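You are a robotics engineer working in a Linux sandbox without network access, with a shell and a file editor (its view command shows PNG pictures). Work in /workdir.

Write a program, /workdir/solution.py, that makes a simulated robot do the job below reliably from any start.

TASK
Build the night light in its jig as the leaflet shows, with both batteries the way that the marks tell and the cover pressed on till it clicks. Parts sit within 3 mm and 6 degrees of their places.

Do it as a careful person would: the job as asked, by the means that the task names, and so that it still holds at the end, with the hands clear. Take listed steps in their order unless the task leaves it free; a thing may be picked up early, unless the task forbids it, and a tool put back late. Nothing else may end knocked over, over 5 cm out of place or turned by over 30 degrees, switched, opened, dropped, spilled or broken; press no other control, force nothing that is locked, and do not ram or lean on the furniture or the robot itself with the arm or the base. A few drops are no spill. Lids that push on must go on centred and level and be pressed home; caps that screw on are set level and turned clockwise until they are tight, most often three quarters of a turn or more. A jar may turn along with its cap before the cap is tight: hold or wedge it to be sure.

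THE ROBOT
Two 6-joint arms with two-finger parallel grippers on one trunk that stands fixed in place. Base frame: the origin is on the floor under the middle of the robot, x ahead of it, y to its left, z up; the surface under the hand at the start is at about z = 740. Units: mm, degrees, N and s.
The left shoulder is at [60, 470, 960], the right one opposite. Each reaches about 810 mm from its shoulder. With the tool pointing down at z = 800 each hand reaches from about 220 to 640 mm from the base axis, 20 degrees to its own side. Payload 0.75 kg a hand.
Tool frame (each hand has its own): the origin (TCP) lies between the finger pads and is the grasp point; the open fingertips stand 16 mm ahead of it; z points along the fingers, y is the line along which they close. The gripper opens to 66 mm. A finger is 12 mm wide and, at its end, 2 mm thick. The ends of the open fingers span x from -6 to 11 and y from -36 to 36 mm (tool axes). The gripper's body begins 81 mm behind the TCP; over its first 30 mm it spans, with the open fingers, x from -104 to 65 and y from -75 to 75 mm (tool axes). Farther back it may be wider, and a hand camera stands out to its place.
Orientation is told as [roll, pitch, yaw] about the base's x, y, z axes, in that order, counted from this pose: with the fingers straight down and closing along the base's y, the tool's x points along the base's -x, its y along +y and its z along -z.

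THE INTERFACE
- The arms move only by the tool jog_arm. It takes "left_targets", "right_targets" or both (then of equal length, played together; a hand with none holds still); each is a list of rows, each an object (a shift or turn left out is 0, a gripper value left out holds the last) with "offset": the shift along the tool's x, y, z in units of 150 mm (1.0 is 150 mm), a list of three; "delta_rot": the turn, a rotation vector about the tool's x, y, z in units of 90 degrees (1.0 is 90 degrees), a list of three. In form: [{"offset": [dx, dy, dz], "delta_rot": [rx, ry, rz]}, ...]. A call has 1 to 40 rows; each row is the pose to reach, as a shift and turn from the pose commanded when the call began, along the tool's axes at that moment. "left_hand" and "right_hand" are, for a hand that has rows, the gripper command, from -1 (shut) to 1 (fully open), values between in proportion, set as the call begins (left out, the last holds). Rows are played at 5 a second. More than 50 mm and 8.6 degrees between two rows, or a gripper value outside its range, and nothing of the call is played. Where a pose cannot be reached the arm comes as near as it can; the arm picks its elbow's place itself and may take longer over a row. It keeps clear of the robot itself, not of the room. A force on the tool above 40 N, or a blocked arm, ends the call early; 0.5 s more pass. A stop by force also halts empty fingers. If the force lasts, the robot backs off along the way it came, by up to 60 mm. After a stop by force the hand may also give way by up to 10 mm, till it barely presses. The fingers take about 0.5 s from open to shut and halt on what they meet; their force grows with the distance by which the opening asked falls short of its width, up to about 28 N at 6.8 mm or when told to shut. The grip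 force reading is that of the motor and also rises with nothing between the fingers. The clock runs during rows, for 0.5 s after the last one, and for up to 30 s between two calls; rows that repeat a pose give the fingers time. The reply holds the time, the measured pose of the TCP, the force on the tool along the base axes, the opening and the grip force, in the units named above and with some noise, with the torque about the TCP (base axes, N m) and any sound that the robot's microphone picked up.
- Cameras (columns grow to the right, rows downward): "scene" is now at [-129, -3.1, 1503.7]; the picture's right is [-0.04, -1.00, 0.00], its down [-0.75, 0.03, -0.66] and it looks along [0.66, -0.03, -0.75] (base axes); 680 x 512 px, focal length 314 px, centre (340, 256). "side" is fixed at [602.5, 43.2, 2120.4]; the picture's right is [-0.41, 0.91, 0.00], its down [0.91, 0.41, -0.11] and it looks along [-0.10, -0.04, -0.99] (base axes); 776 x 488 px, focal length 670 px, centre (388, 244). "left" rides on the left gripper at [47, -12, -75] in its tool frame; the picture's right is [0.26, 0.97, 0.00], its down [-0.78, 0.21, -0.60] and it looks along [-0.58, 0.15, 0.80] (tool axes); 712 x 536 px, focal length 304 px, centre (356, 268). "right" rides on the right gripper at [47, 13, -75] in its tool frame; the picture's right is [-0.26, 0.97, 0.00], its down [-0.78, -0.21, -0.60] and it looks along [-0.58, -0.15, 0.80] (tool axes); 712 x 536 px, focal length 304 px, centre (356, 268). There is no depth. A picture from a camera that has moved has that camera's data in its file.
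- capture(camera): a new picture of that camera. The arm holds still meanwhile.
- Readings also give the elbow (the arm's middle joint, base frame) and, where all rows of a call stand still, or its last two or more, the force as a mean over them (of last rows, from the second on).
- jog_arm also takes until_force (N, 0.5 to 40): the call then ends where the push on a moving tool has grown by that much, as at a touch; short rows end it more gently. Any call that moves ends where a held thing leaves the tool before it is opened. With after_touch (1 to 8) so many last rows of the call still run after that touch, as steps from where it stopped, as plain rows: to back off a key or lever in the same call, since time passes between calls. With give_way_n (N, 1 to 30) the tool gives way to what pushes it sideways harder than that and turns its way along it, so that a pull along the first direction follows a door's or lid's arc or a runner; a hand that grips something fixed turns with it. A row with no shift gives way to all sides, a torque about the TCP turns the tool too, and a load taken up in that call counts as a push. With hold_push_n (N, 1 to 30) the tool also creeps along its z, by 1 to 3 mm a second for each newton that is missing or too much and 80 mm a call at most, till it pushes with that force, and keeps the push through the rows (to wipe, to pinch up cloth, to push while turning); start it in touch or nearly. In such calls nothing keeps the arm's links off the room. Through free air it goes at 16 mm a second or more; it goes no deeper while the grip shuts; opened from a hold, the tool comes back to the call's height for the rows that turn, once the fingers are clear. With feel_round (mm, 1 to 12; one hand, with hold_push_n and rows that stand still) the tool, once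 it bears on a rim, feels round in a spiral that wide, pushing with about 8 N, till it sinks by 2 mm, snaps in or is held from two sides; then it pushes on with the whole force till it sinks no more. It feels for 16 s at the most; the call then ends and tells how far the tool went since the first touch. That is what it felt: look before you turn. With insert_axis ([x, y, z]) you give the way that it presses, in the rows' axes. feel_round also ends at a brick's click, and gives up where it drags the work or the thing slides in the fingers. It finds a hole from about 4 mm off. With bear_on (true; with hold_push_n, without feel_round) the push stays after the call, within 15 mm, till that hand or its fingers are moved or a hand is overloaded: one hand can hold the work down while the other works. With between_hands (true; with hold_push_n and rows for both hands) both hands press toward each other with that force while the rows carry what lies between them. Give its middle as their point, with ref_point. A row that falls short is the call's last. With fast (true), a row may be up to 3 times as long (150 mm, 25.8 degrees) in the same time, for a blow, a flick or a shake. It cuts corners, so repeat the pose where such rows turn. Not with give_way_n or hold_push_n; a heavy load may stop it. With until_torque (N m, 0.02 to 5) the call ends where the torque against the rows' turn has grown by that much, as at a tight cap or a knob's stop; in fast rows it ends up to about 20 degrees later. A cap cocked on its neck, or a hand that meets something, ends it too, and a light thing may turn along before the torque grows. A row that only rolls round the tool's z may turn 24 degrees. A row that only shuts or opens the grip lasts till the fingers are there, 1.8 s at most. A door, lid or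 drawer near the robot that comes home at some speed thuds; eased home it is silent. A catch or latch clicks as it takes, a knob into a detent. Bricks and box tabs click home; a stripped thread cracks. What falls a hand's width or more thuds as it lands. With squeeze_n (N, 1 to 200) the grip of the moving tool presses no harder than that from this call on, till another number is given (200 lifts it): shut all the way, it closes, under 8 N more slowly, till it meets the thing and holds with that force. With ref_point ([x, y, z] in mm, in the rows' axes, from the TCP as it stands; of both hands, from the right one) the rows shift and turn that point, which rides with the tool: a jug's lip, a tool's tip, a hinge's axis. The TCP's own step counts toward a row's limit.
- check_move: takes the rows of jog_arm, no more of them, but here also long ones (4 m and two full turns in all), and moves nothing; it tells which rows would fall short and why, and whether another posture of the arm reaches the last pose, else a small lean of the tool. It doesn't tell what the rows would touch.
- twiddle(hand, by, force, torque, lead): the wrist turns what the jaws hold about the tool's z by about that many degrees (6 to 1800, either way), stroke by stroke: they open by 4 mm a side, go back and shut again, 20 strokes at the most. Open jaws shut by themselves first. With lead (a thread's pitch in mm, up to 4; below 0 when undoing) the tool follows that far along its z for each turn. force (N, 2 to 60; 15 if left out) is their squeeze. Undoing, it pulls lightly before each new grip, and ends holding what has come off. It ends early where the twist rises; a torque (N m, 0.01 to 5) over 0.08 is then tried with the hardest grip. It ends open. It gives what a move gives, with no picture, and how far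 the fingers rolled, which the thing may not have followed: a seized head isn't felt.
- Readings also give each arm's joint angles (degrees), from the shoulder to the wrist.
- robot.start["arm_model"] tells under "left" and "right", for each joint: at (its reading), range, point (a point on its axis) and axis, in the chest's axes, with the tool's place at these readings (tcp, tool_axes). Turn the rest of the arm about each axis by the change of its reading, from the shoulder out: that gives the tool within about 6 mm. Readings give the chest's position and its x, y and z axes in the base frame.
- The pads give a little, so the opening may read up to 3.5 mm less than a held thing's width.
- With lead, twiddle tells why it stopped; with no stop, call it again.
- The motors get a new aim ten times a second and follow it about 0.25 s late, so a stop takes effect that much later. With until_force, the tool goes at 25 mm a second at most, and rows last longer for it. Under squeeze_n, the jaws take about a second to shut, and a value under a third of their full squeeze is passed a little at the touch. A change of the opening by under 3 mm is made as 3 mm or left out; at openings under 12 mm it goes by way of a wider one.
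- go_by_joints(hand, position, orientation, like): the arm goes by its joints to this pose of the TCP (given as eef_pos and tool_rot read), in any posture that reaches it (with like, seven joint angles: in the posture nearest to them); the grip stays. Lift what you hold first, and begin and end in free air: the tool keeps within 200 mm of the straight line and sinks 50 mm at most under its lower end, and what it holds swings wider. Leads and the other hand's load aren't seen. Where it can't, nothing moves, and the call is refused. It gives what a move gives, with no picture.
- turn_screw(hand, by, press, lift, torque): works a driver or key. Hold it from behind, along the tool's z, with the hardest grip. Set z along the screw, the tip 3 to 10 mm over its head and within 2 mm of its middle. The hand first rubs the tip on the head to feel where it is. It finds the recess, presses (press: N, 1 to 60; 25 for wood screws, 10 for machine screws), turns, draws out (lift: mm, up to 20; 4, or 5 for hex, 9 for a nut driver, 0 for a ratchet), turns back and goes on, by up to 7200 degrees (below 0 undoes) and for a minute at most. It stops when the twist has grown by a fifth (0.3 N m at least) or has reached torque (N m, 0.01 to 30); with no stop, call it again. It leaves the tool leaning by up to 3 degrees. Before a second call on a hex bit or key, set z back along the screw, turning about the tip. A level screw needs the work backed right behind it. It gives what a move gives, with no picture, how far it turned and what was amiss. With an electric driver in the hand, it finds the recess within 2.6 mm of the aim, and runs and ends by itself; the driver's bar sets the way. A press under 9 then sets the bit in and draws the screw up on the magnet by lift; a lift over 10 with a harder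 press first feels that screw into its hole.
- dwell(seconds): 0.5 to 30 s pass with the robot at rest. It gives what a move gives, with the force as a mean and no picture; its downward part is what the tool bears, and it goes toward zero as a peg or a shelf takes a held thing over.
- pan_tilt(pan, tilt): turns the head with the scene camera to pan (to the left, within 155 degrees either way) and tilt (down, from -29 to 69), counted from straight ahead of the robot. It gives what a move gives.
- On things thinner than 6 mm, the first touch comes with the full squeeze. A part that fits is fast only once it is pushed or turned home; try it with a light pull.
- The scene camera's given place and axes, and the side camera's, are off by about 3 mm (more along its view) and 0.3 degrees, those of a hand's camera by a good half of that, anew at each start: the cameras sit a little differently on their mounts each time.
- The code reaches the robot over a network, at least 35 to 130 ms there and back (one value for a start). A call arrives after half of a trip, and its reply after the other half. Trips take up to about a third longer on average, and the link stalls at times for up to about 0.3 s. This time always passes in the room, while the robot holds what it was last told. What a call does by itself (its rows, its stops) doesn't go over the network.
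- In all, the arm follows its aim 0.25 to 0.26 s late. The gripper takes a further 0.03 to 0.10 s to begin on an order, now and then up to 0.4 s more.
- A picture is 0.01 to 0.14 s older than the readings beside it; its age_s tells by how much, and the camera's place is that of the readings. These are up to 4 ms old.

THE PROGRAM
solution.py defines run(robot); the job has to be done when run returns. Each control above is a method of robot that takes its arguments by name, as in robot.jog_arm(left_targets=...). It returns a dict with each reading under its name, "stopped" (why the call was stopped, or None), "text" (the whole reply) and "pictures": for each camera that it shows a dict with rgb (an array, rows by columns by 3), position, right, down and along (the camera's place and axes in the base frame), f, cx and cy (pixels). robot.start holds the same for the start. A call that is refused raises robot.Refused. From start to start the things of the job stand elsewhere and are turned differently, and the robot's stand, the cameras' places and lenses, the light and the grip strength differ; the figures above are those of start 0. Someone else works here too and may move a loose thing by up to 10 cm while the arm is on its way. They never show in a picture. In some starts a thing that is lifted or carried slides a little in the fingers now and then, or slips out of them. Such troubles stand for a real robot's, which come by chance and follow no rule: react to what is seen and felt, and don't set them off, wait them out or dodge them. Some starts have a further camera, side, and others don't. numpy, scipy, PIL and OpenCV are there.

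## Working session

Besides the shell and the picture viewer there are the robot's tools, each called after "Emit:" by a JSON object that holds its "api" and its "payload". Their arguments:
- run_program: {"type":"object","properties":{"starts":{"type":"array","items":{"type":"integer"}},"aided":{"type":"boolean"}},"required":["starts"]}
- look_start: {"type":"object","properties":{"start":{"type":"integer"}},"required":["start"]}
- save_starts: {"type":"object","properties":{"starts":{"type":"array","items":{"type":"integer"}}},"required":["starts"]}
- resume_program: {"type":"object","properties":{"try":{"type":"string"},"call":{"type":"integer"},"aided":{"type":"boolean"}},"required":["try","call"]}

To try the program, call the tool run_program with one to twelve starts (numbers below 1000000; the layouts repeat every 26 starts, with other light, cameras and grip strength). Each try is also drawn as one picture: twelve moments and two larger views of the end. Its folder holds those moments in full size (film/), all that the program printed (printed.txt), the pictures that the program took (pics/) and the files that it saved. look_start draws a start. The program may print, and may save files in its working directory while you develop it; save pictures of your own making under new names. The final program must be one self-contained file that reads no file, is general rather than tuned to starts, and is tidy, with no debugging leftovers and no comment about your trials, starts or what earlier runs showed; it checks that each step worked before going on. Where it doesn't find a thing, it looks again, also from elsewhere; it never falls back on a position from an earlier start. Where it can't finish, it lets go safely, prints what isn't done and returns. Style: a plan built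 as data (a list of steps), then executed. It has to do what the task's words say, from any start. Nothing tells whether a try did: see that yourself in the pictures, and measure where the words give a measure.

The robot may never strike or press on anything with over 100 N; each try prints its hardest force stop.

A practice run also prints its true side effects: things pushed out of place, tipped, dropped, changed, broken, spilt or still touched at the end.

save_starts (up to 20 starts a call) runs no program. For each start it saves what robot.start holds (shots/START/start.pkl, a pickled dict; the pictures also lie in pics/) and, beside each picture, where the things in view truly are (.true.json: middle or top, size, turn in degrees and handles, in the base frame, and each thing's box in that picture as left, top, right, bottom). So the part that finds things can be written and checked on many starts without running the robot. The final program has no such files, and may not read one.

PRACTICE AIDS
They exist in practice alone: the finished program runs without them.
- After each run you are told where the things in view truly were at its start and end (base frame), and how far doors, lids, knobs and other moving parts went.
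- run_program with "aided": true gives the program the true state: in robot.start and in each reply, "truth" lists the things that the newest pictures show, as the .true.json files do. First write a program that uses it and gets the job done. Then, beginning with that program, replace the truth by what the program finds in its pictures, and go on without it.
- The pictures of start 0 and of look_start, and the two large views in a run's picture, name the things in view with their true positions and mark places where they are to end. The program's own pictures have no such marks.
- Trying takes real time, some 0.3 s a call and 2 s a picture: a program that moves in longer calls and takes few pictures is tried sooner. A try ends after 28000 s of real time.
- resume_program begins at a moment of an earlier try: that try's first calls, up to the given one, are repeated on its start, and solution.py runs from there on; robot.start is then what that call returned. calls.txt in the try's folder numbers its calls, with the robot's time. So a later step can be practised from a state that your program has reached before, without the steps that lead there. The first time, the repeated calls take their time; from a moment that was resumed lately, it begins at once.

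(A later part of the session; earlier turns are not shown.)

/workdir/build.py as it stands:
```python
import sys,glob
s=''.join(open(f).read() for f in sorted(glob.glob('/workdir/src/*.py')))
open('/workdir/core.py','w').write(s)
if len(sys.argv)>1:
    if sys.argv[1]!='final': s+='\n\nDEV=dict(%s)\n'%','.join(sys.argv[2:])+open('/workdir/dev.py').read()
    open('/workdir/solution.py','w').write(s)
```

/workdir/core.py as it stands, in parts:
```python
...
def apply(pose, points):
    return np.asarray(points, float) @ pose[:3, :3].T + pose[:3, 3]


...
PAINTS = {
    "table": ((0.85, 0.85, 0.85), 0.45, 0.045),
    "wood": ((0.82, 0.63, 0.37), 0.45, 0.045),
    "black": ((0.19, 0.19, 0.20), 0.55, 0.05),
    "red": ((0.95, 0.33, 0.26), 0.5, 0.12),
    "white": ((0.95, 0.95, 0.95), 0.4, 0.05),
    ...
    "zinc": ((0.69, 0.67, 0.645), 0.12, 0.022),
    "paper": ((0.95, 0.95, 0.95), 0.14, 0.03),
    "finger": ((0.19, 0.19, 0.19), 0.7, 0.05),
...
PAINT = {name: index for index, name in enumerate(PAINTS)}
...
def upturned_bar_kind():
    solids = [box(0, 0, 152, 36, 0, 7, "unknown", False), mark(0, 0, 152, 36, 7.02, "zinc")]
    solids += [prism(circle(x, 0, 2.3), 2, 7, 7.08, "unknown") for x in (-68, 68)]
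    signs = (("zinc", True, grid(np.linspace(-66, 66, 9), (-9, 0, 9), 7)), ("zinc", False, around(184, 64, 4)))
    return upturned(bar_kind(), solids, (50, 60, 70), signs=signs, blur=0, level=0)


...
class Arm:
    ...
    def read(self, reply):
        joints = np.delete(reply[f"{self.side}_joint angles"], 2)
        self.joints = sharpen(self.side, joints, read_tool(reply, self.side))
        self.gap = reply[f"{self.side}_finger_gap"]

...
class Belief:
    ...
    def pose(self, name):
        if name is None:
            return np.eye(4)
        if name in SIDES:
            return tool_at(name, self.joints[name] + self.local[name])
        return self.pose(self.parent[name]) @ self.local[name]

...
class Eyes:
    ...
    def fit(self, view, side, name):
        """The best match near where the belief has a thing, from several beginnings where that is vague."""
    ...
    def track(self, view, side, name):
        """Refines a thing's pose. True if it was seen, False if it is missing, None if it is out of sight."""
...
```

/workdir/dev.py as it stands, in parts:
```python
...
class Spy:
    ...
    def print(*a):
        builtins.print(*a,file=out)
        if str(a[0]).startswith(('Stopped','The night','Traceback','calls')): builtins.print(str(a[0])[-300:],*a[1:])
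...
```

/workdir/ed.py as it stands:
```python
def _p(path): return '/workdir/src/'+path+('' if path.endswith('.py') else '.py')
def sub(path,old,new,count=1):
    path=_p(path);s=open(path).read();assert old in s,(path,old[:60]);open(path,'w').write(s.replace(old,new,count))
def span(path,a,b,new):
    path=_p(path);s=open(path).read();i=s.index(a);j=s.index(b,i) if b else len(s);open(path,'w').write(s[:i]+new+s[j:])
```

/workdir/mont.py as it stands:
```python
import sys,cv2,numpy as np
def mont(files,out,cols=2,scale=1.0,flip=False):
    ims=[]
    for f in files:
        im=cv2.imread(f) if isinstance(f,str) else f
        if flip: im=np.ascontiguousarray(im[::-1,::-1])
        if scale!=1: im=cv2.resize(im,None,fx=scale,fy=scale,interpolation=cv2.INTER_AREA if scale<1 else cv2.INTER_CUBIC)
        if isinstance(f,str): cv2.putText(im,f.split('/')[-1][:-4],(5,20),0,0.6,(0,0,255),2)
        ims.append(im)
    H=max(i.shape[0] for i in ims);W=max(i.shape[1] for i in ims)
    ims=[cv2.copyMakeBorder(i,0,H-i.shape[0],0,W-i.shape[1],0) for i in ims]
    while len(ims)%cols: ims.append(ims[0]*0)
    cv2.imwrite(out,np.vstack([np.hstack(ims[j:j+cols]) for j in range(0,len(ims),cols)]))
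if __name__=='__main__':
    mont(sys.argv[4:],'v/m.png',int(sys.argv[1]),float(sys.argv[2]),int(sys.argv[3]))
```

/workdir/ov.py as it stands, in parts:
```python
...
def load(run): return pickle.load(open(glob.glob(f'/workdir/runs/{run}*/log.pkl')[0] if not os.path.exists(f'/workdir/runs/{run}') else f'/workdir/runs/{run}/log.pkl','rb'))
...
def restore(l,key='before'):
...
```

```bash
cd /workdir && python ov.py 057 23 24 25 40 55 131 cols=3 scale=1 at=upturned size=520x420 key=before && sed -n 476,483p runs/057_start2017/dev.txt | cut -c1-170; sed -n 1,197p src/c_vision.py | sed -n '/^class View/,/^def \|^class Search/p' | head -150
```

```text
class View:
    """A picture with its lens; all geometry here is in the camera's frame."""

    def __init__(self, picture, white=None):
        self.pose = frame(picture["position"], Rotation.from_matrix(
            np.c_[picture["right"], picture["down"], picture["along"]]).as_matrix())
        self.f, self.centre = picture["f"], np.array([picture["cx"], picture["cy"]]) - 0.5
        self.white = table_white(picture["rgb"]) if white is None else white
        self.rgb = cv2.GaussianBlur((picture["rgb"] / self.white).astype(np.float32), (0, 0), 0.6)
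        self.size = np.array(self.rgb.shape[1::-1])

    def project(self, points):
        return self.centre + self.f * points[..., :2] / np.maximum(points[..., 2:], 1e-3)

    def rays(self, pixels):
        flat = (pixels - self.centre) / self.f
        return unit(np.concatenate([flat, np.ones_like(flat[..., :1])], -1))

    def inside(self, pixels, margin=3):
        return np.all((pixels > margin) & (pixels < self.size - 1 - margin), -1)

    def colours(self, pixels):
        grid = pixels.astype(np.float32).reshape(-1, pixels.shape[-2], 2)
        found = cv2.remap(self.rgb, grid, None, cv2.INTER_LINEAR, borderMode=cv2.BORDER_REPLICATE)
        return found.reshape(pixels.shape[:-1] + (3,))

    def trace(self, solids, pose, others, spacing=4.0):
        """Points on the visible edges of a shape, with their normals and the paints on both sides."""
        eye = inv(pose)[:3, 3]
        ends = np.vstack([solid.edges[solid.outline(eye)] for solid in solids if solid.traced])
        seen = apply(pose, ends)
        length = np.linalg.norm(ends[:, 1] - ends[:, 0], axis=1) * self.f / np.maximum(seen[..., 2].mean(1), 60)
        counts = np.clip(np.round(length / spacing), 1, 120).astype(int)
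        edge = np.repeat(np.arange(len(ends)), counts)
        share = (np.arange(len(edge)) - (np.cumsum(counts) - counts)[edge] + 0.5) / counts[edge]
        along = ends[edge, 1] - ends[edge, 0]
        points = ends[edge, 0] + share[:, None] * along
        seen = apply(pose, points)
        pixels = self.project(seen)
        tangent = self.project(apply(pose, points + 1e-3 * along)) - pixels
        weight = np.minimum(np.linalg.norm(tangent, axis=1) * 1e3 / counts[edge] / spacing, 1)
        keep = (seen[:, 2] > 15) & self.inside(pixels, 4) & (weight > 0.15)
        points, seen, pixels, weight = points[keep], seen[keep], pixels[keep], weight[keep]
        normals = unit(tangent[keep] @ [[0, 1], [-1, 0]])
        probes = pixels + np.array([0, -0.4, 0.4, -1.8, 1.8])[:, None, None] * normals
        depth, paint = cast([(solids, pose)] + others, np.zeros(3), self.rays(probes).reshape(-1, 3))
        depth, paint = depth.reshape(5, -1), paint.reshape(5, -1)
        keep = (depth[0] > np.linalg.norm(seen, axis=1) - 0.5) & (paint[1] != paint[2])
        keep &= (paint[1] == paint[3]) & (paint[2] == paint[4])
        if solids[0].paint != PAINT["finger"]:
            keep &= np.all(paint != PAINT["finger"], 0)
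        return points[keep], pixels[keep], normals[keep], paint[1:3, keep], weight[keep]

    def search(self, pixels, normals, paints, reach):
        """Along each normal, the offset of the best edge between the two paints, and its merit."""
        pace = 0.5 if reach < 12 else 1.0
        side, slope = int(2 / pace), int(1 / pace)
        steps = np.arange(-round(reach / pace) - side, round(reach / pace) + side + 1) * pace
        line = pixels[:, None] + steps[:, None] * normals[:, None]
        tangent = (normals @ [[0, 1], [-1, 0]])[:, None]
        profile = sum(self.colours(line + k * tangent) for k in (-1, 0, 1)) / 3
        change = np.linalg.norm(np.roll(profile, -slope, 1) - np.roll(profile, slope, 1), axis=2)
        tones = tone(profile)
        before, after = tones[:, :-2 * side], tones[:, 2 * side:]
        first, second = paints[0][:, None], paints[1][:, None]
        misfit = [np.minimum(mismatch(here, paint), np.where(paint == PAINT["table"], 4, 99))
                  + 2 * (paint == PAINT["unknown"]) for here, paint in ((before, first), (after, second))]
        wanted = unit((TONES[second] - TONES[first]) * [1, 6, 6])
        agree = np.sum(unit((after - before) * [1, 6, 6]) * wanted, -1)
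        agree = np.where((first == PAINT["unknown"]) | (second == PAINT["unknown"]), 1, np.clip(agree + 0.3, 0, 1))
        lower, middle, upper = (change[:, side + k:len(steps) - side + k] for k in (-1, 0, 1))
        merit = (middle >= lower) * (middle > upper) * middle ** 2 / (middle ** 2 + 0.1 ** 2)
        merit *= agree * np.exp(-(misfit[0] + misfit[1]) / 10) * self.inside(line[:, side:-side], 1)
        best = np.arange(len(pixels)), np.argmax(merit * np.exp(-(steps[side:-side] / reach) ** 2), 1)
        bend = np.minimum(lower[best] - 2 * middle[best] + upper[best], -1e-6)
        shift = np.clip(0.5 * (lower[best] - upper[best]) / bend, -0.5, 0.5)
        return steps[side:-side][best[1]] + pace * shift, merit[best]


class Fit:
    """The pose of a shape in a picture, drawn from a guess toward the edges that are seen.

    share tells how much of its clear outline was found and count at how many points; expected is that
    outline's length in points. knowledge and pull are the normal equations of the edges alone.
    """

    def __init__(self, view, solids, guess, doubt, others, start, leeway):
        """doubt is the guess's covariance, as a twist in the shape's frame; the search from start takes leeway of it."""
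        self.pose, self.share, self.count, self.expected, self.surprise = start, 0.0, 0.0, 0.0, 0.0
        trust = np.linalg.inv(doubt)
        for reach in self.reaches(view, solids, leeway ** 2 * doubt):
            points, pixels, normals, paints, weight = view.trace(solids, self.pose, others, 4 + reach / 6)
            if len(points) < 6:
                self.share = self.count = 0.0
                return
            offsets, merit = view.search(pixels, normals, paints, reach)
            targets = pixels + offsets[:, None] * normals
            for width in np.array([0.6, 0.4, 0.25, 0.2]) * reach:
                seen = apply(self.pose, points)
                error = np.sum((targets - view.project(seen)) * normals, 1)
                slopes = self.slopes(view, points, normals)
                worth = weight * merit / (1 + (error / max(width, 0.7)) ** 2) ** 2 / (0.8 + reach / 8) ** 2
                self.knowledge, pull = slopes.T * worth @ slopes, slopes.T @ (worth * error)
                step = np.linalg.solve(self.knowledge + trust, pull - trust @ to_twist(inv(guess) @ self.pose))
                self.pose, self.pull = self.pose @ from_twist(step), pull - self.knowledge @ step
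            clear = weight * ~(PALE[paints[0]] & PALE[paints[1]])
            self.count, self.expected = np.sum(clear * (np.abs(error) < 1.2) * (merit > 0.15)), clear.sum()
            self.share = self.count / max(self.expected, 1)
        moved = to_twist(inv(guess) @ self.pose)
        self.surprise = np.sqrt(moved @ trust @ moved)

    @property
    def merit(self):
        return self.count - (self.expected - self.count) - self.surprise ** 2

    def slopes(self, view, points, normals):
        """How far each point moves along its normal in the picture, for a twist of the shape."""
        seen = apply(self.pose, points)
        depth = np.maximum(seen[:, 2:], 30)
        shift = np.c_[normals, -np.sum(normals * seen[:, :2], 1) / depth[:, 0]] * view.f / depth @ self.pose[:3, :3]
        return np.c_[shift, np.radians(np.cross(points, shift))]

    def reaches(self, view, solids, doubt):
        """Search widths in pixels, from what the doubt allows down to a narrow one."""
        corners = np.vstack([solid.corners for solid in solids if solid.traced])
        corners = corners[view.inside(view.project(apply(self.pose, corners)), -80)]
        if not len(corners):
            return []
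        slopes = np.vstack([self.slopes(view, corners, np.tile(way, (len(corners), 1))) for way in np.eye(2)])
        widest = np.clip(2.5 * np.sqrt(np.percentile(np.sum(slopes @ doubt * slopes, 1), 80)), 6, 60)
        return np.geomspace(widest, 3, int(np.log(widest / 3) / 0.45) + 2)


def hunt(view, camera, kind, hidden):Traceback (most recent call last):
  File "/workdir/ov.py", line 34, in <module>
    l=L[int(a)];e,view,pic=restore(l,opts.get('key','after'))
      ^
NameError: name 'L' is not defined
```

View /workdir/v/m.png

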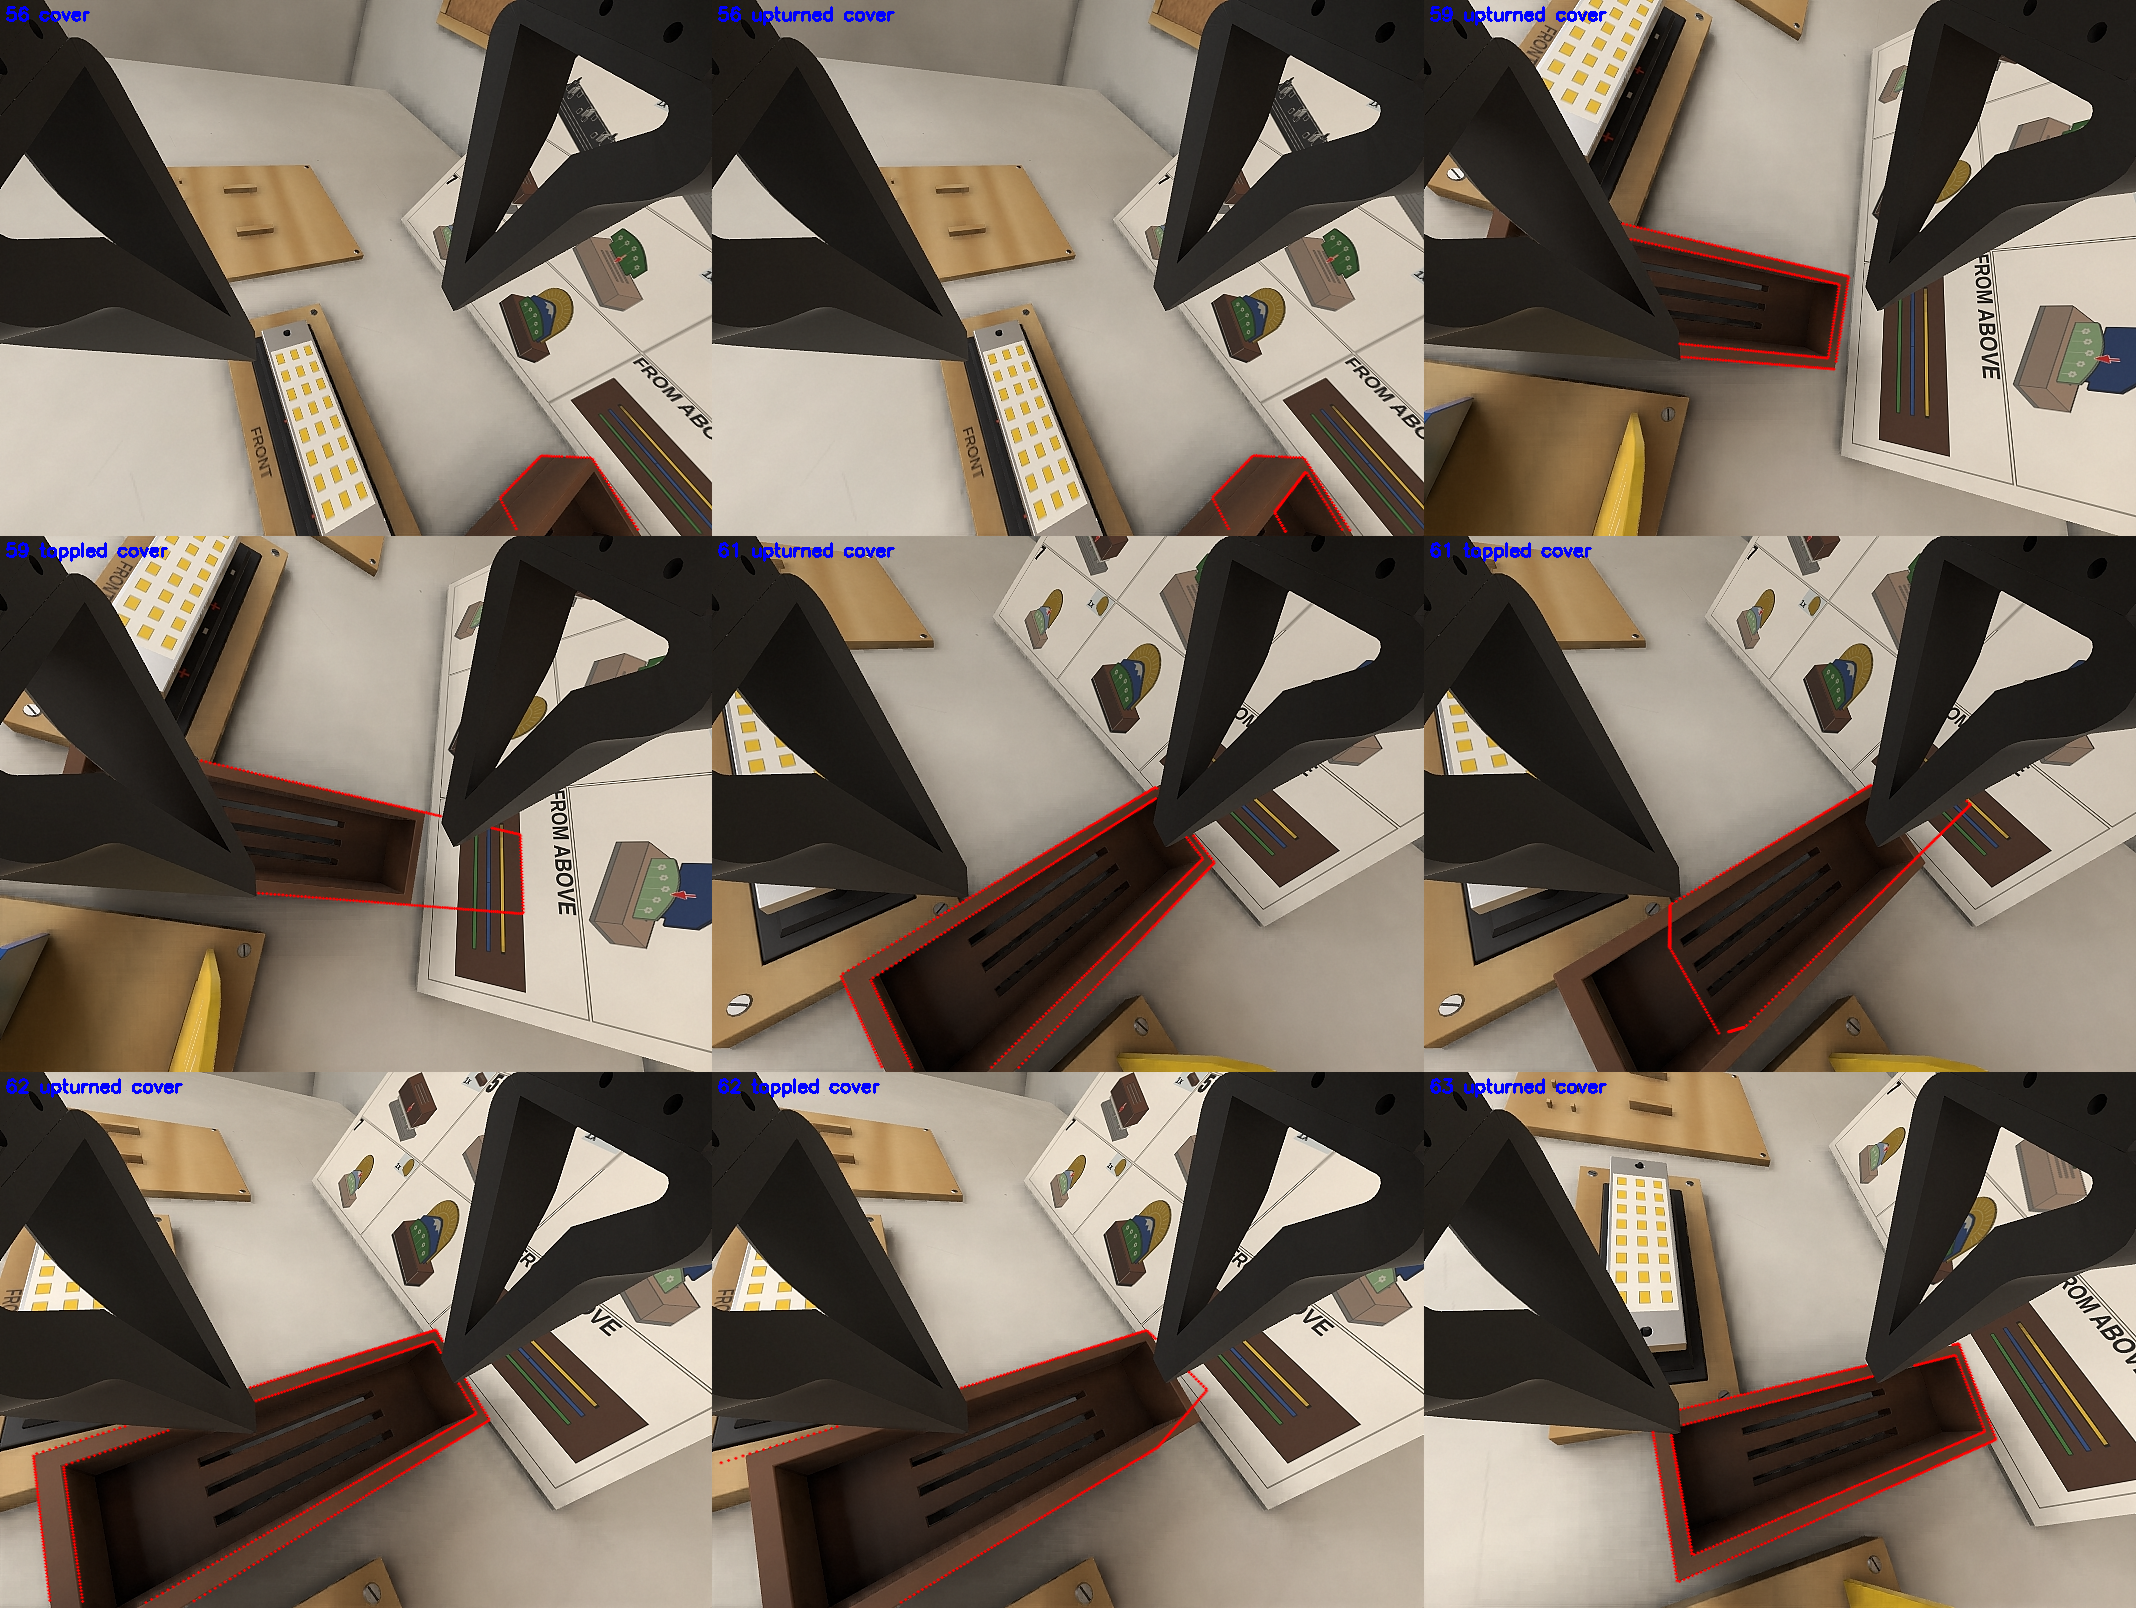

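```bash
cd /workdir && python ov.py 057_start2017 23 24 25 40 55 131 cols=3 scale=1 at=upturned size=480x400 key=before && sed -n 476,483p runs/057_start2017/dev.txt | cut -c1-170; grep -n "^PALE" -A1 core.py; python - <<'P'
import pickle
L=pickle.load(open('/workdir/runs/057_start2017/log.pkl','rb'))
for c in L['calls'][-7:]: print(c[0],c[1],c[2],c[3]['right_eef_pos'],c[3]['right_tool_rot'],c[3]['right_ft_force'],c[3]['left_eef_pos'],c[3]['left_ft_force'],[(x['centre'],x['yaw']) for x in c[3].get('truth') or [] if 'bar' in x['name']])
P
```

```text
    ~131 upturned light bar True 0.87 of 126 s1.1 moved [ 0.2  0.1 -0.2  0.  -0.1  0. ] vs truth [-0.5 -5.1 -3.5] -0.4
   ~trim [ -9.6   1.4 -13.1  -0.3   0.1  -0.1]
 look 132 (#318) right
    ~132 upturned light bar True 0.86 of 120 s2.2 moved [ 0.4 -0.  -0.2  0.   0.1  0. ] vs truth [-0.4 -5.4 -3.5] -0.4
   ~trim [-5.  -0.8 -7.3  0.1 -0.   0.1]
   TROUBLE #326 neither hand can turn the light bar over
== 15 put_away #326
== 15 let_down #326
424:PALE = np.isin(list(PAINTS), ("table", "white", "metal", "unknown"))
425-SPREADS = np.array([(light, hue, hue) for _, light, hue in PAINTS.values()])
321 jog_arm {} [537.0, -129.7, 770.3] [0.5, -39.4, 88.9] [-7.2, -5.1, 9.8] [414.0, 472.9, 1038.6] [1.6, -0.7, 0.1] [([523.0, -73.0, 743.0], -87.0)]
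322 jog_arm {} [537.7, -129.1, 770.2] [0.2, -39.8, 89.0] [-6.0, -4.4, 12.6] [414.0, 472.9, 1038.6] [1.2, -0.7, 0.3] [([523.0, -73.0, 743.0], -87.0)]
323 jog_arm {'right_hand': -1.0} [537.8, -129.0, 770.1] [0.2, -39.8, 89.0] [-6.2, -4.7, 12.6] [413.9, 472.9, 1038.7] [0.7, 0.2, -0.4] [([523.0, -73.0, 743.0], -87.0)]
324 jog_arm {} [528.2, -106.2, 770.3] [-0.5, -39.5, 88.4] [8.0, 1.4, 1.3] [413.9, 473.0, 1038.7] [1.8, 0.1, 0.0] [([513.0, -51.0, 743.0], -87.0)]
325 jog_arm {'right_hand': -1.0} [528.1, -106.2, 770.3] [-0.5, -39.5, 88.4] [7.3, 1.2, 1.1] [413.9, 473.0, 1038.7] [1.6, 0.1, -1.3] [([513.0, -51.0, 743.0], -87.0)]
326 jog_arm {} [518.2, -103.0, 784.9] [1.2, -38.7, 88.4] [10.2, 4.9, -5.9] [414.0, 473.1, 1038.9] [0.7, -0.7, -0.4] []
327 jog_arm {} [422.8, -466.7, 1037.7] [2.9, -1.1, -1.6] [9.3, -0.3, 2.4] [414.0, 473.1, 1039.0] [0.1, -0.2, -0.1] []
```

View /workdir/v/m.png

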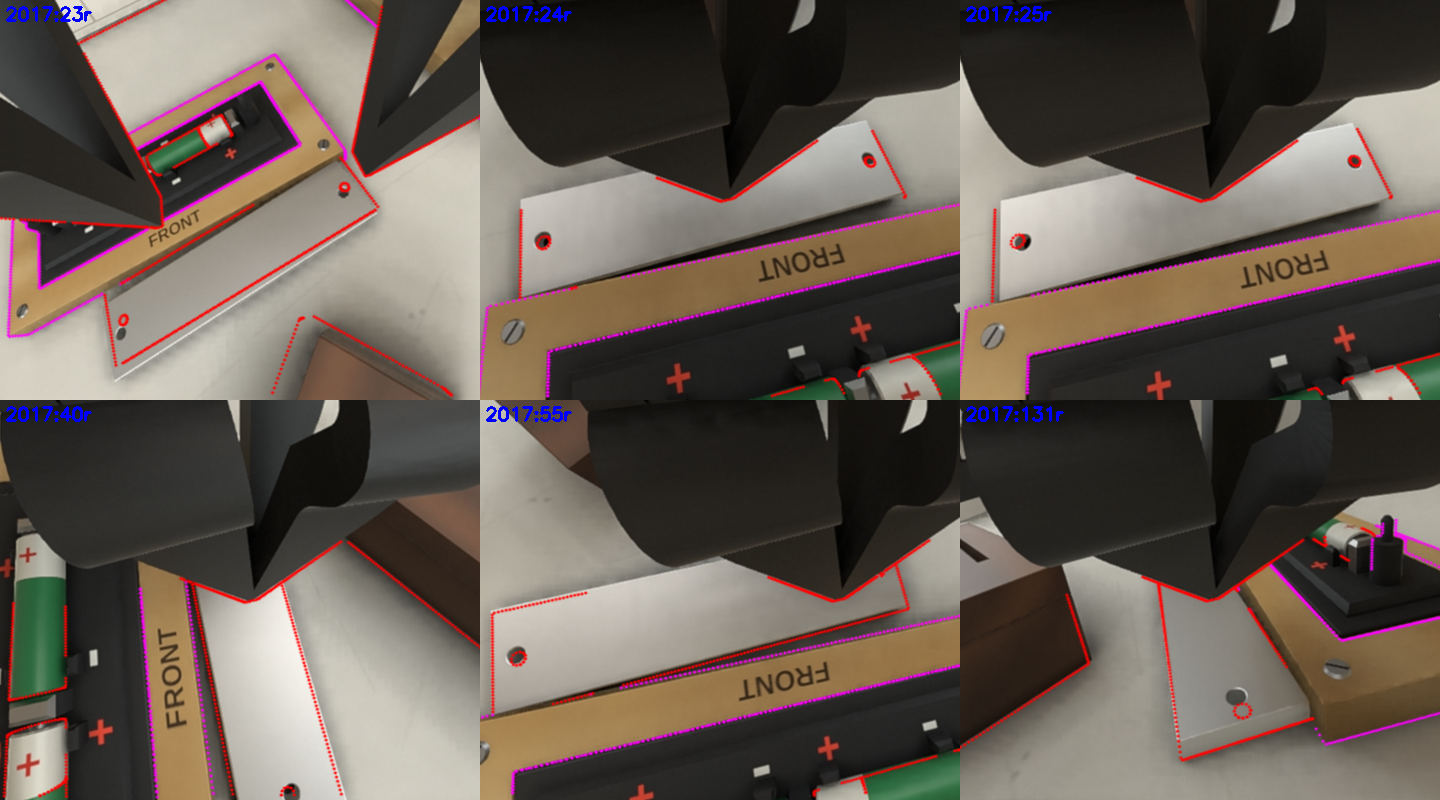

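```bash
cd /workdir && grep -l "upturned light bar" runs/*/dev.txt | xargs -n1 dirname | tr '\n' ' '; sed -n 418,440p core.py; grep -n "unknown" src/c_vision.py src/f_eyes.py src/a_geom.py; sed -n 140,200p src/f_eyes.py
```

```text
runs/032_start95 runs/033_start95 runs/057_start2017     total = np.maximum(rgb.sum(-1), 0) + 0.25
    red, green, blue = np.moveaxis(rgb, -1, 0)
    return np.stack([np.log(total), (red - green) / total, (green - blue) / total], -1)


TONES = tone(np.array([colour for colour, _, _ in PAINTS.values()]))
PALE = np.isin(list(PAINTS), ("table", "white", "metal", "unknown"))
SPREADS = np.array([(light, hue, hue) for _, light, hue in PAINTS.values()])


def mismatch(tones, paint):
    return np.sum(((tones - TONES[paint]) / SPREADS[paint]) ** 2, -1)


def table_white(rgb):
    """The colour of the brighter part of the table, which fills much of every picture."""
    pixels = rgb[::4, ::4].reshape(-1, 3).astype(float)
    pixels = pixels[pixels.sum(1) > np.percentile(pixels.sum(1), 55)]
    grey = np.ptp(pixels, axis=1) / pixels.max(1)
    return np.percentile(pixels[grey <= np.percentile(grey, 60)], 60, axis=0)


class View:
src/c_vision.py:13:PALE = np.isin(list(PAINTS), ("table", "white", "metal", "unknown"))
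src/c_vision.py:95:                  + 2 * (paint == PAINT["unknown"]) for here, paint in ((before, first), (after, second))]
src/c_vision.py:98:        agree = np.where((first == PAINT["unknown"]) | (second == PAINT["unknown"]), 1, np.clip(agree + 0.3, 0, 1))
src/a_geom.py:116:    "unknown": ((0.5, 0.5, 0.5), 1e3, 1e3),
src/a_geom.py:180:    depth, paint = np.full(len(rays), np.inf), np.full(len(rays), PAINT["unknown"])
        """Takes in that a loose thing lies flat on the lowest ground, unless something higher may prop it up."""
        pose = self.belief.pose(name)
        heights = self.floor(name, pose)
        flat = placed(*pose[:2, 3], heights.min(), heading(pose))
        if pose[2, 3] < flat[2, 3] + (6 if np.ptp(heights) < 1.5 else 1.5) and apart(pose, flat)[1] < 6:
            self.belief.tell(None, name, flat, (99, 99, 0.4, 0.4, 0.4, 99))

    def settle(self, name, place, camera):
        """Slides a place that was found in a picture along the line of sight, to the heights where the part may rest."""
        sight = place[:3, 3] - camera[:3, 3]
        low, high = np.clip(np.percentile(self.floor(name, place), (30, 94)) - place[2, 3], -16, 30)
        usual = np.clip(0, low, high)
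        return [frame(sight * rise / sight[2]) @ place for rise in ((usual, high) if high > usual + 4 else (usual,))]

    def sample(self, view, side, name, points):
        """Tones at points of a thing; not a number where they are out of the picture or hidden by something else."""
        camera = self.belief.pose(f"{side} camera")
        seen = apply(inv(camera) @ self.belief.pose(name), points)
        depth = cast(self.scene(camera, side, (name,)), np.zeros(3), unit(seen))[0]
        visible = view.inside(view.project(seen)) & (depth > np.linalg.norm(seen, axis=1) - 12)
        return np.where(visible[:, None], tone(view.colours(view.project(seen))), np.nan)

    def whiter_end(self, view, side, name):
        """Above zero if a battery's white cap is at the end where the belief has it, below if at the other."""
        eye = self.belief.relative(name, f"{side} camera")[:3, 3]
        across = unit(np.cross(X, eye))
        facing = [7 * (np.sin(angle) * across + np.cos(angle) * np.cross(across, X)) for angle in np.linspace(-0.6, 0.6, 5)]
        merits = []
        for places in ((12, 15, 18, 21), (-28, -31, -34, -37)):
            cap, flanks = (self.sample(view, side, name, np.vstack([grid(places, (0,), 0) + shift for shift in shifts]))
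                           for shifts in (facing, (-10 * across, 10 * across)))
            cap, flanks = cap[~np.isnan(cap[:, 0])], flanks[~np.isnan(flanks[:, 0])]
            if len(cap) < 6 or len(flanks) < 2:
                return 0.0
            light, *hues = np.median(cap, 0)
            merits.append(light - flanks[:, 0].mean() - 5 * max(np.linalg.norm(hues) - 0.02, 0))
        return merits[0] - merits[1]

    def check_ends(self, view, side, name):
        """Swaps the ends of a battery in the belief if most pictures speak for that; its green part stays in place."""
        votes = self.votes.get(name, 0) + np.clip(self.whiter_end(view, side, name), -0.4, 0.4)
        self.votes[name] = min(abs(votes), 0.8)
        if votes < 0:
            self.belief.put(name, self.belief.local[name] @ END_FOR_END, spread(2, 2, 2, 0.1, 3, 3), self.belief.parent[name])
            self.track(view, side, name)

    def redness(self, side, x):
        """How red the chassis is, in the last picture, where a mark at x would be."""
        spots = np.vstack([grid(x + np.arange(-4, 4.1), y + np.arange(-4, 4.1), 18) for y in (-MARK_SIDE, MARK_SIDE)])
        reds = np.sort(np.nan_to_num(self.sample(self.view, side, "jig", spots)[:, 1]))
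        return reds[-12:].mean()

    def look(self, side, *names):
        """Takes a picture and tracks the fixtures and these things; tells what track does for the last one."""
        self.view, seen = self.capture(side), {}
        for name in dict.fromkeys(FIXTURES + names):
            seen[name] = self.track(self.view, side, name) if name in self.belief.local else None
            if name in BATTERIES and seen[name] and self.belief.pose(name)[2, 3] < TABLE_TOP + 18 and not self.in_hand(name):
                self.check_ends(self.view, side, name)
        return seen[names[-1]] if names else None
```

```bash
cd /workdir && cat > t_glare.py <<'P'
import sys,importlib,types
base=open('core.py').read()
def variant(paint,free):
    s=base
    if paint:
        s=s.replace('    "paper": (','    "sheen": (%s),\n    "paper": ('%paint).replace('7.02, "zinc")','7.02, "sheen")')
        if free: s=s.replace('(first == PAINT["unknown"]) | (second == PAINT["unknown"]), 1,','np.isin(first,(PAINT["unknown"],PAINT["sheen"])) | np.isin(second,(PAINT["unknown"],PAINT["sheen"])), 1,')
    return s
import pickle
N='upturned light bar'
logs={r:pickle.load(open(f'runs/{r}/log.pkl','rb'))['looks'] for r in('032_start95','033_start95','057_start2017')}
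for paint,free in ((None,0),('(0.75,0.73,0.71),0.35,0.03',0),('(0.75,0.73,0.71),0.35,0.03',1),('(0.8,0.78,0.76),0.25,0.025',1)):
    m=types.ModuleType('core');sys.modules['core']=m;exec(variant(paint,free),m.__dict__)
    sys.modules.pop('ov',None);import ov,numpy as np
    print('==',paint,free)
    for r,L in logs.items():
        out=[]
        for i,l in enumerate(L):
            if l['side']=='scene' or N not in l['tracked'] or N not in l['before']['belief']['local']: continue
            e,view,pic=ov.restore(l);side=l['side']
            for f in m.FIXTURES: e.track(view,side,f)
            fits=[];fit=e.fit;e.fit=lambda *a:(fits.append(fit(*a)),fits[-1])[1]
            ok=e.track(view,side,N)
            t=[x for x in l['truth'] if 'bar' in x['name']];d=m.apply(e.belief.pose(N),[0,0,3.5])-t[0]['centre'] if t else np.zeros(3)
            out.append('%d%s%.2f(%.0f,%.0f,%.0f)'%(i,str(ok)[0],max(f.share for f in fits),*d))
        print(r[:3],' '.join(out))
P
python t_glare.py
```

```text
== None 0Traceback (most recent call last):
  File "/workdir/t_glare.py", line 24, in <module>
    t=[x for x in l['truth'] if 'bar' in x['name']];d=m.apply(e.belief.pose(N),[0,0,3.5])-t[0]['centre'] if t else np.zeros(3)
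                  ~^^^^^^^^^
TypeError: 'NoneType' object is not iterable
```

```bash
cd /workdir && sed -i "s/for x in l\['truth'\] if/for x in l['truth'] or [] if/" t_glare.py && python t_glare.py
```

```text
== None 0
032 14T0.93(0,0,0) 15T0.82(0,0,0) 16T0.80(0,0,0) 17T0.83(0,0,0) 31F0.50(-105,364,0) 33T0.91(-1,-6,1) 47F0.51(-105,364,0) 49T0.91(-1,-6,1) 63F0.50(-104,364,0) 65T0.89(-1,-6,1) 79F0.50(-104,364,0) 81T0.91(-1,-6,1) 95F0.51(-104,364,0) 97T0.89(-1,-6,1) 111F0.49(-104,364,0) 113T0.88(-1,-6,1) 127F0.51(-105,364,0) 129T0.92(-1,-6,1) 143F0.44(-104,364,0) 145T0.90(-1,-6,1) 159F0.43(-104,364,0) 161T0.90(-1,-6,1) 175F0.47(-104,364,0) 176T0.90(-1,-5,1) 190F0.47(-105,364,0) 192T0.91(-1,-6,1) 206F0.51(-104,364,0) 208T0.94(-0,-6,1) 222F0.46(-104,364,0) 224T0.93(-0,-6,1) 238F0.45(-105,364,0) 240T0.89(-0,-6,1) 254F0.46(-105,364,0) 256T0.87(-2,-6,1) 270F0.36(-104,364,0) 272T0.90(-0,-5,1) 286F0.51(-104,364,0) 288T0.91(-0,-5,1) 302F0.44(-104,364,0) 304T0.94(-0,-6,1) 318F0.39(-104,364,0) 319T0.92(-0,-6,1)
033 14T0.92(0,0,0) 15T0.78(0,0,0) 29T0.93(0,0,0) 30T0.70(0,0,0) 31T0.74(0,0,0) 32T0.72(0,0,0) 33T0.86(-2,-4,-0)
057 23T0.70(-1,-2,0) 24T0.80(-2,-3,2) 25F0.48(-2,-3,2) 39T0.70(-1,-2,0) 40F0.21(-1,-2,0) 54T0.72(-1,-2,0) 55F0.11(-1,-3,0) 69T0.70(-1,-3,0) 70F0.26(-1,-3,0) 84T0.72(-1,-3,0) 85F0.15(-1,-3,0) 99T0.74(-1,-3,0) 100F0.50(-1,-3,0) 114T0.71(-1,-3,0) 115F0.41(-1,-3,0) 129T0.73(-1,-3,0) 130T0.82(-1,-5,-0) 131T0.87(-0,-5,0) 132T0.86(-0,-5,0)
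== (0.75,0.73,0.71),0.35,0.03 0
032 14T0.90(0,0,0) 15T0.82(0,0,0) 16T0.81(0,0,0) 17T0.83(0,0,0) 31F0.50(-105,364,0) 33T0.84(-2,-7,1) 47F0.50(-105,364,0) 49T0.89(-2,-7,2) 63F0.50(-104,364,0) 65T0.88(-2,-7,1) 79F0.50(-104,364,0) 81T0.88(-2,-7,1) 95F0.51(-104,364,0) 97T0.85(-2,-7,1) 111F0.50(-104,364,0) 113T0.88(-2,-7,2) 127F0.51(-105,364,0) 129T0.90(-2,-7,2) 143F0.45(-104,364,0) 145T0.88(-2,-7,2) 159F0.41(-104,364,0) 161T0.91(-1,-6,1) 175F0.46(-104,364,0) 176T0.85(-2,-6,1) 190F0.50(-105,364,0) 192T0.90(-3,-10,7) 206F0.51(-104,364,0) 208T0.92(-2,-7,2) 222F0.50(-104,364,0) 224T0.90(-2,-6,2) 238F0.43(-105,364,0) 240T0.85(-2,-7,2) 254F0.48(-105,364,0) 256T0.87(-2,-6,2) 270F0.35(-104,364,0) 272T0.88(-2,-6,2) 286F0.51(-104,364,0) 288T0.90(-0,-5,1) 302F0.52(-104,364,0) 304T0.94(-0,-6,1) 318F0.39(-104,364,0) 319T0.91(-2,-6,2)
033 14T0.86(0,0,0) 15T0.79(0,0,0) 29T0.85(0,0,0) 30T0.71(0,0,0) 31T0.74(0,0,0) 32T0.72(0,0,0) 33T0.88(-2,-4,-0)
057 23T0.68(-1,-2,0) 24F0.33(-1,-2,0) 25F0.45(-2,-3,2) 39T0.77(-2,-2,0) 40F0.49(-1,-2,0) 54T0.79(-2,-2,0) 55F0.35(-1,-3,0) 69T0.79(-2,-3,0) 70F0.38(-1,-3,0) 84T0.78(-2,-3,1) 85F0.47(-1,-3,0) 99T0.80(-2,-3,1) 100F0.39(-1,-3,0) 114T0.79(-2,-3,1) 115F0.43(-1,-3,0) 129T0.80(-2,-3,1) 130T0.82(-1,-5,-0) 131T0.89(-0,-5,0) 132T0.86(-0,-5,0)
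== (0.75,0.73,0.71),0.35,0.03 1
032 14T0.91(0,0,0) 15T0.90(0,0,0) 16T0.90(0,0,0) 17T0.92(0,0,0) 31F0.66(-105,364,0) 33T0.84(-2,-7,1) 47F0.53(-105,364,0) 49T0.90(-1,-6,1) 63F0.46(-104,364,0) 65T0.90(-2,-7,2) 79F0.40(-104,364,0) 81T0.86(-2,-7,1) 95F0.48(-104,364,0) 97T0.86(-2,-7,2) 111F0.66(-104,364,0) 113T0.89(-2,-6,2) 127F0.44(-105,364,0) 129T0.90(-2,-7,2) 143F0.57(-104,364,0) 145T0.89(-2,-7,2) 159F0.38(-104,364,0) 161T0.91(-1,-6,1) 175F0.58(-104,364,0) 176T0.85(-2,-6,1) 190F0.45(-105,364,0) 192T0.84(-1,-6,2) 206F0.50(-104,364,0) 208T0.92(-2,-7,2) 222F0.31(-104,364,0) 224T0.90(-2,-6,2) 238F0.60(-105,364,0) 240T0.86(-2,-6,2) 254F0.39(-105,364,0) 256T0.88(-2,-6,2) 270F0.32(-104,364,0) 272T0.88(-2,-6,2) 286F0.49(-104,364,0) 288T0.90(-1,-6,2) 302F0.43(-104,364,0) 304T0.94(-0,-6,1) 318F0.66(-104,364,0) 319T0.92(-2,-10,7)
033 14T0.90(0,0,0) 15T0.92(0,0,0) 29T0.85(0,0,0) 30T0.71(0,0,0) 31T0.74(0,0,0) 32T0.72(0,0,0) 33T0.92(-2,-3,-1)
057 23T0.93(-1,-2,-0) 24T0.80(-1,-2,0) 25T0.82(-2,-2,0) 39T0.92(-2,-2,0) 40T0.96(-2,-3,0) 54T0.93(-2,-2,0) 55T0.89(-2,-3,0) 69T0.92(-2,-2,0) 70T0.86(-2,-3,1) 84T0.94(-2,-3,0) 85T0.92(-2,-3,1) 99T0.93(-2,-2,0) 100T0.77(-1,-3,1) 114T0.91(-2,-2,0) 115T0.93(-2,-3,1) 129T0.91(-1,-2,-0) 130T0.72(-1,-2,0) 131T0.88(-0,-5,-0) 132T0.86(-0,-5,0)
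== (0.8,0.78,0.76),0.25,0.025 1
032 14T0.91(0,0,0) 15T0.90(0,0,0) 16T0.90(0,0,0) 17T0.92(0,0,0) 31F0.54(-105,364,0) 33T0.84(-2,-7,1) 47F0.53(-105,364,0) 49T0.90(-2,-7,2) 63F0.53(-104,364,0) 65T0.91(-2,-7,2) 79F0.44(-104,364,0) 81T0.88(-2,-7,1) 95F0.45(-104,364,0) 97T0.86(-2,-7,2) 111F0.58(-104,364,0) 113T0.87(-2,-6,1) 127F0.50(-105,364,0) 129T0.90(-2,-7,2) 143F0.55(-104,364,0) 145T0.89(-2,-7,2) 159F0.41(-104,364,0) 161T0.91(-1,-6,1) 175F0.47(-104,364,0) 176T0.85(-2,-6,1) 190F0.42(-105,364,0) 192T0.91(-2,-7,2) 206F0.50(-104,364,0) 208T0.92(-2,-7,2) 222F0.41(-104,364,0) 224T0.90(-2,-6,2) 238F0.41(-105,364,0) 240T0.87(-2,-6,2) 254F0.44(-105,364,0) 256T0.87(-2,-6,1) 270F0.42(-104,364,0) 272T0.88(-2,-6,2) 286F0.46(-104,364,0) 288T0.90(-2,-9,7) 302F0.48(-104,364,0) 304T0.91(-2,-9,7) 318F0.65(-104,364,0) 319T0.92(-2,-10,7)
033 14T0.92(0,0,0) 15T0.92(0,0,0) 29T0.84(0,0,0) 30T0.70(0,0,0) 31T0.74(0,0,0) 32T0.71(0,0,0) 33T0.91(-2,-3,-1)
057 23T0.93(-1,-2,-0) 24T0.81(-1,-2,0) 25T0.82(-2,-2,0) 39T0.92(-2,-2,0) 40T0.96(-2,-3,0) 54T0.89(-2,-2,0) 55T0.89(-2,-3,0) 69T0.91(-1,-2,-0) 70T0.86(-2,-3,1) 84T0.94(-2,-3,0) 85T0.92(-2,-3,1) 99T0.93(-2,-2,0) 100T0.73(-1,-3,1) 114T0.92(-1,-2,-0) 115T0.93(-2,-3,1) 129T0.91(-1,-2,-0) 130T0.72(-1,-2,0) 131T0.88(-0,-5,0) 132T0.86(-0,-5,0)
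```

```bash
cd /workdir && python - <<'P'
from ed import sub
sub('a_geom','''    "paper": (''','''    "sheen": ((0.75, 0.73, 0.71), 0.35, 0.03),
    "paper": (''')
sub('b_things','7.02, "zinc")','7.02, "sheen")')
sub('c_vision','''SPREADS = np''','''LIGHTER_OR_DARKER = np.isin(list(PAINTS), ("sheen", "unknown"))
SPREADS = np''')
sub('c_vision','(first == PAINT["unknown"]) | (second == PAINT["unknown"]), 1,','LIGHTER_OR_DARKER[first] | LIGHTER_OR_DARKER[second], 1,')
P
grep -n "PAINT\[" src/*.py | cut -c1-140; python build.py dev "patch='after_batteries'" rounds=10 && python -c "import solution" && echo ok
```

```text
src/a_geom.py:128:        self.paint, self.traced = PAINT[paint], traced
src/a_geom.py:181:    depth, paint = np.full(len(rays), np.inf), np.full(len(rays), PAINT["unknown"])
src/c_vision.py:79:        if solids[0].paint != PAINT["finger"]:
src/c_vision.py:80:            keep &= np.all(paint != PAINT["finger"], 0)
src/c_vision.py:95:        misfit = [np.minimum(mismatch(here, paint), np.where(paint == PAINT["table"], 4, 99))
src/c_vision.py:96:                  + 2 * (paint == PAINT["unknown"]) for here, paint in ((before, first), (after, second))]
src/c_vision.py:173:    misfits = {paint: np.pad(np.where(hidden, 0.5, np.clip(mismatch(tones, PAINT[paint]) / 8 - 0.25, 0, 1)), 1,
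src/f_eyes.py:232:        green = cv2.dilate(np.isin(paint, (PAINT["cell"], PAINT["green"])).astype(np.uint8), np.ones((3, 3), np.uint8))
ok
```

Emit:
{"api": "resume_program", "payload": {"try": "056_start2017", "call": 183, "aided": true}}

```text
start 2017: the program ran to its end; ended at 1024 s after 330 calls; force stops 0; side effects: none; picture: runs/058_start2017/film.png
truly, at the start (base frame, mm): light bar middle [600.0, 210.0, 759.0], turned -90.0 degrees; meadow pane middle [535.0, -300.0, 776.0], turned -90.0 degrees; mountain pane middle [600.0, -300.0, 795.0], turned -90.0 degrees; sun pane middle [665.0, -300.0, 814.0], turned -90.0 degrees; battery middle [471.0, 78.0, 747.0], turned -175.0 degrees; battery middle [491.0, 163.0, 755.0], turned -173.0 degrees; wooden cover middle [403.0, -52.0, 761.0], turned 128.0 degrees
truly, at the end (base frame, mm): light bar middle [589.0, -51.0, 777.0], turned -90.0 degrees; meadow pane middle [577.0, -51.0, 815.0], turned -90.0 degrees; mountain pane middle [589.0, -50.0, 834.0], turned -90.0 degrees; sun pane middle [601.0, -50.0, 852.0], turned -90.0 degrees; battery middle [590.0, -80.0, 765.0], turned -90.0 degrees; battery middle [590.0, -22.0, 766.0], turned -90.0 degrees; wooden cover middle [589.0, -51.0, 775.0], turned 90.0 degrees
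The night light is built.
calls 330 pictures 126 real 1114 cpu 125 MB 273
```

```bash
cd /workdir && ./sm.sh 058 | cut -c1-700; python build.py dev "resume=('051_start153',12)" rounds=10 "skip=range(5,14)" && echo built
```

```text
builtTraceback (most recent call last):
  File "<stdin>", line 9, in <module>
TypeError: 'NoneType' object is not subscriptable
```

Emit:
{"api": "resume_program", "payload": {"try": "051_start153", "call": 34, "aided": true}}

```text
start 153: the program ran to its end; ended at 212 s after 73 calls; force stops 0; side effects: none; picture: runs/059_start153/film.png
truly, at the start (base frame, mm): light bar middle [550.0, 260.0, 759.0], turned -90.0 degrees; meadow pane middle [485.0, -250.0, 776.0], turned -90.0 degrees; mountain pane middle [550.0, -250.0, 795.0], turned -90.0 degrees; sun pane middle [615.0, -250.0, 814.0], turned -90.0 degrees; battery middle [692.0, 266.0, 747.0], turned 154.0 degrees; battery middle [608.0, 252.0, 755.0], turned 88.0 degrees; wooden cover middle [326.0, 59.0, 761.0], turned 171.0 degrees
truly, at the end (base frame, mm): light bar middle [550.0, 260.0, 759.0], turned -90.0 degrees; meadow pane middle [485.0, -250.0, 776.0], turned -90.0 degrees; mountain pane middle [550.0, -250.0, 795.0], turned -90.0 degrees; sun pane middle [615.0, -250.0, 814.0], turned -90.0 degrees; battery middle [541.0, 28.0, 765.0], turned -90.0 degrees; battery middle [608.0, 252.0, 755.0], turned 88.0 degrees; wooden cover middle [326.0, 59.0, 761.0], turned 171.0 degrees
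The night light is built.
calls 107 pictures 22 real 157 cpu 7 MB 170
```

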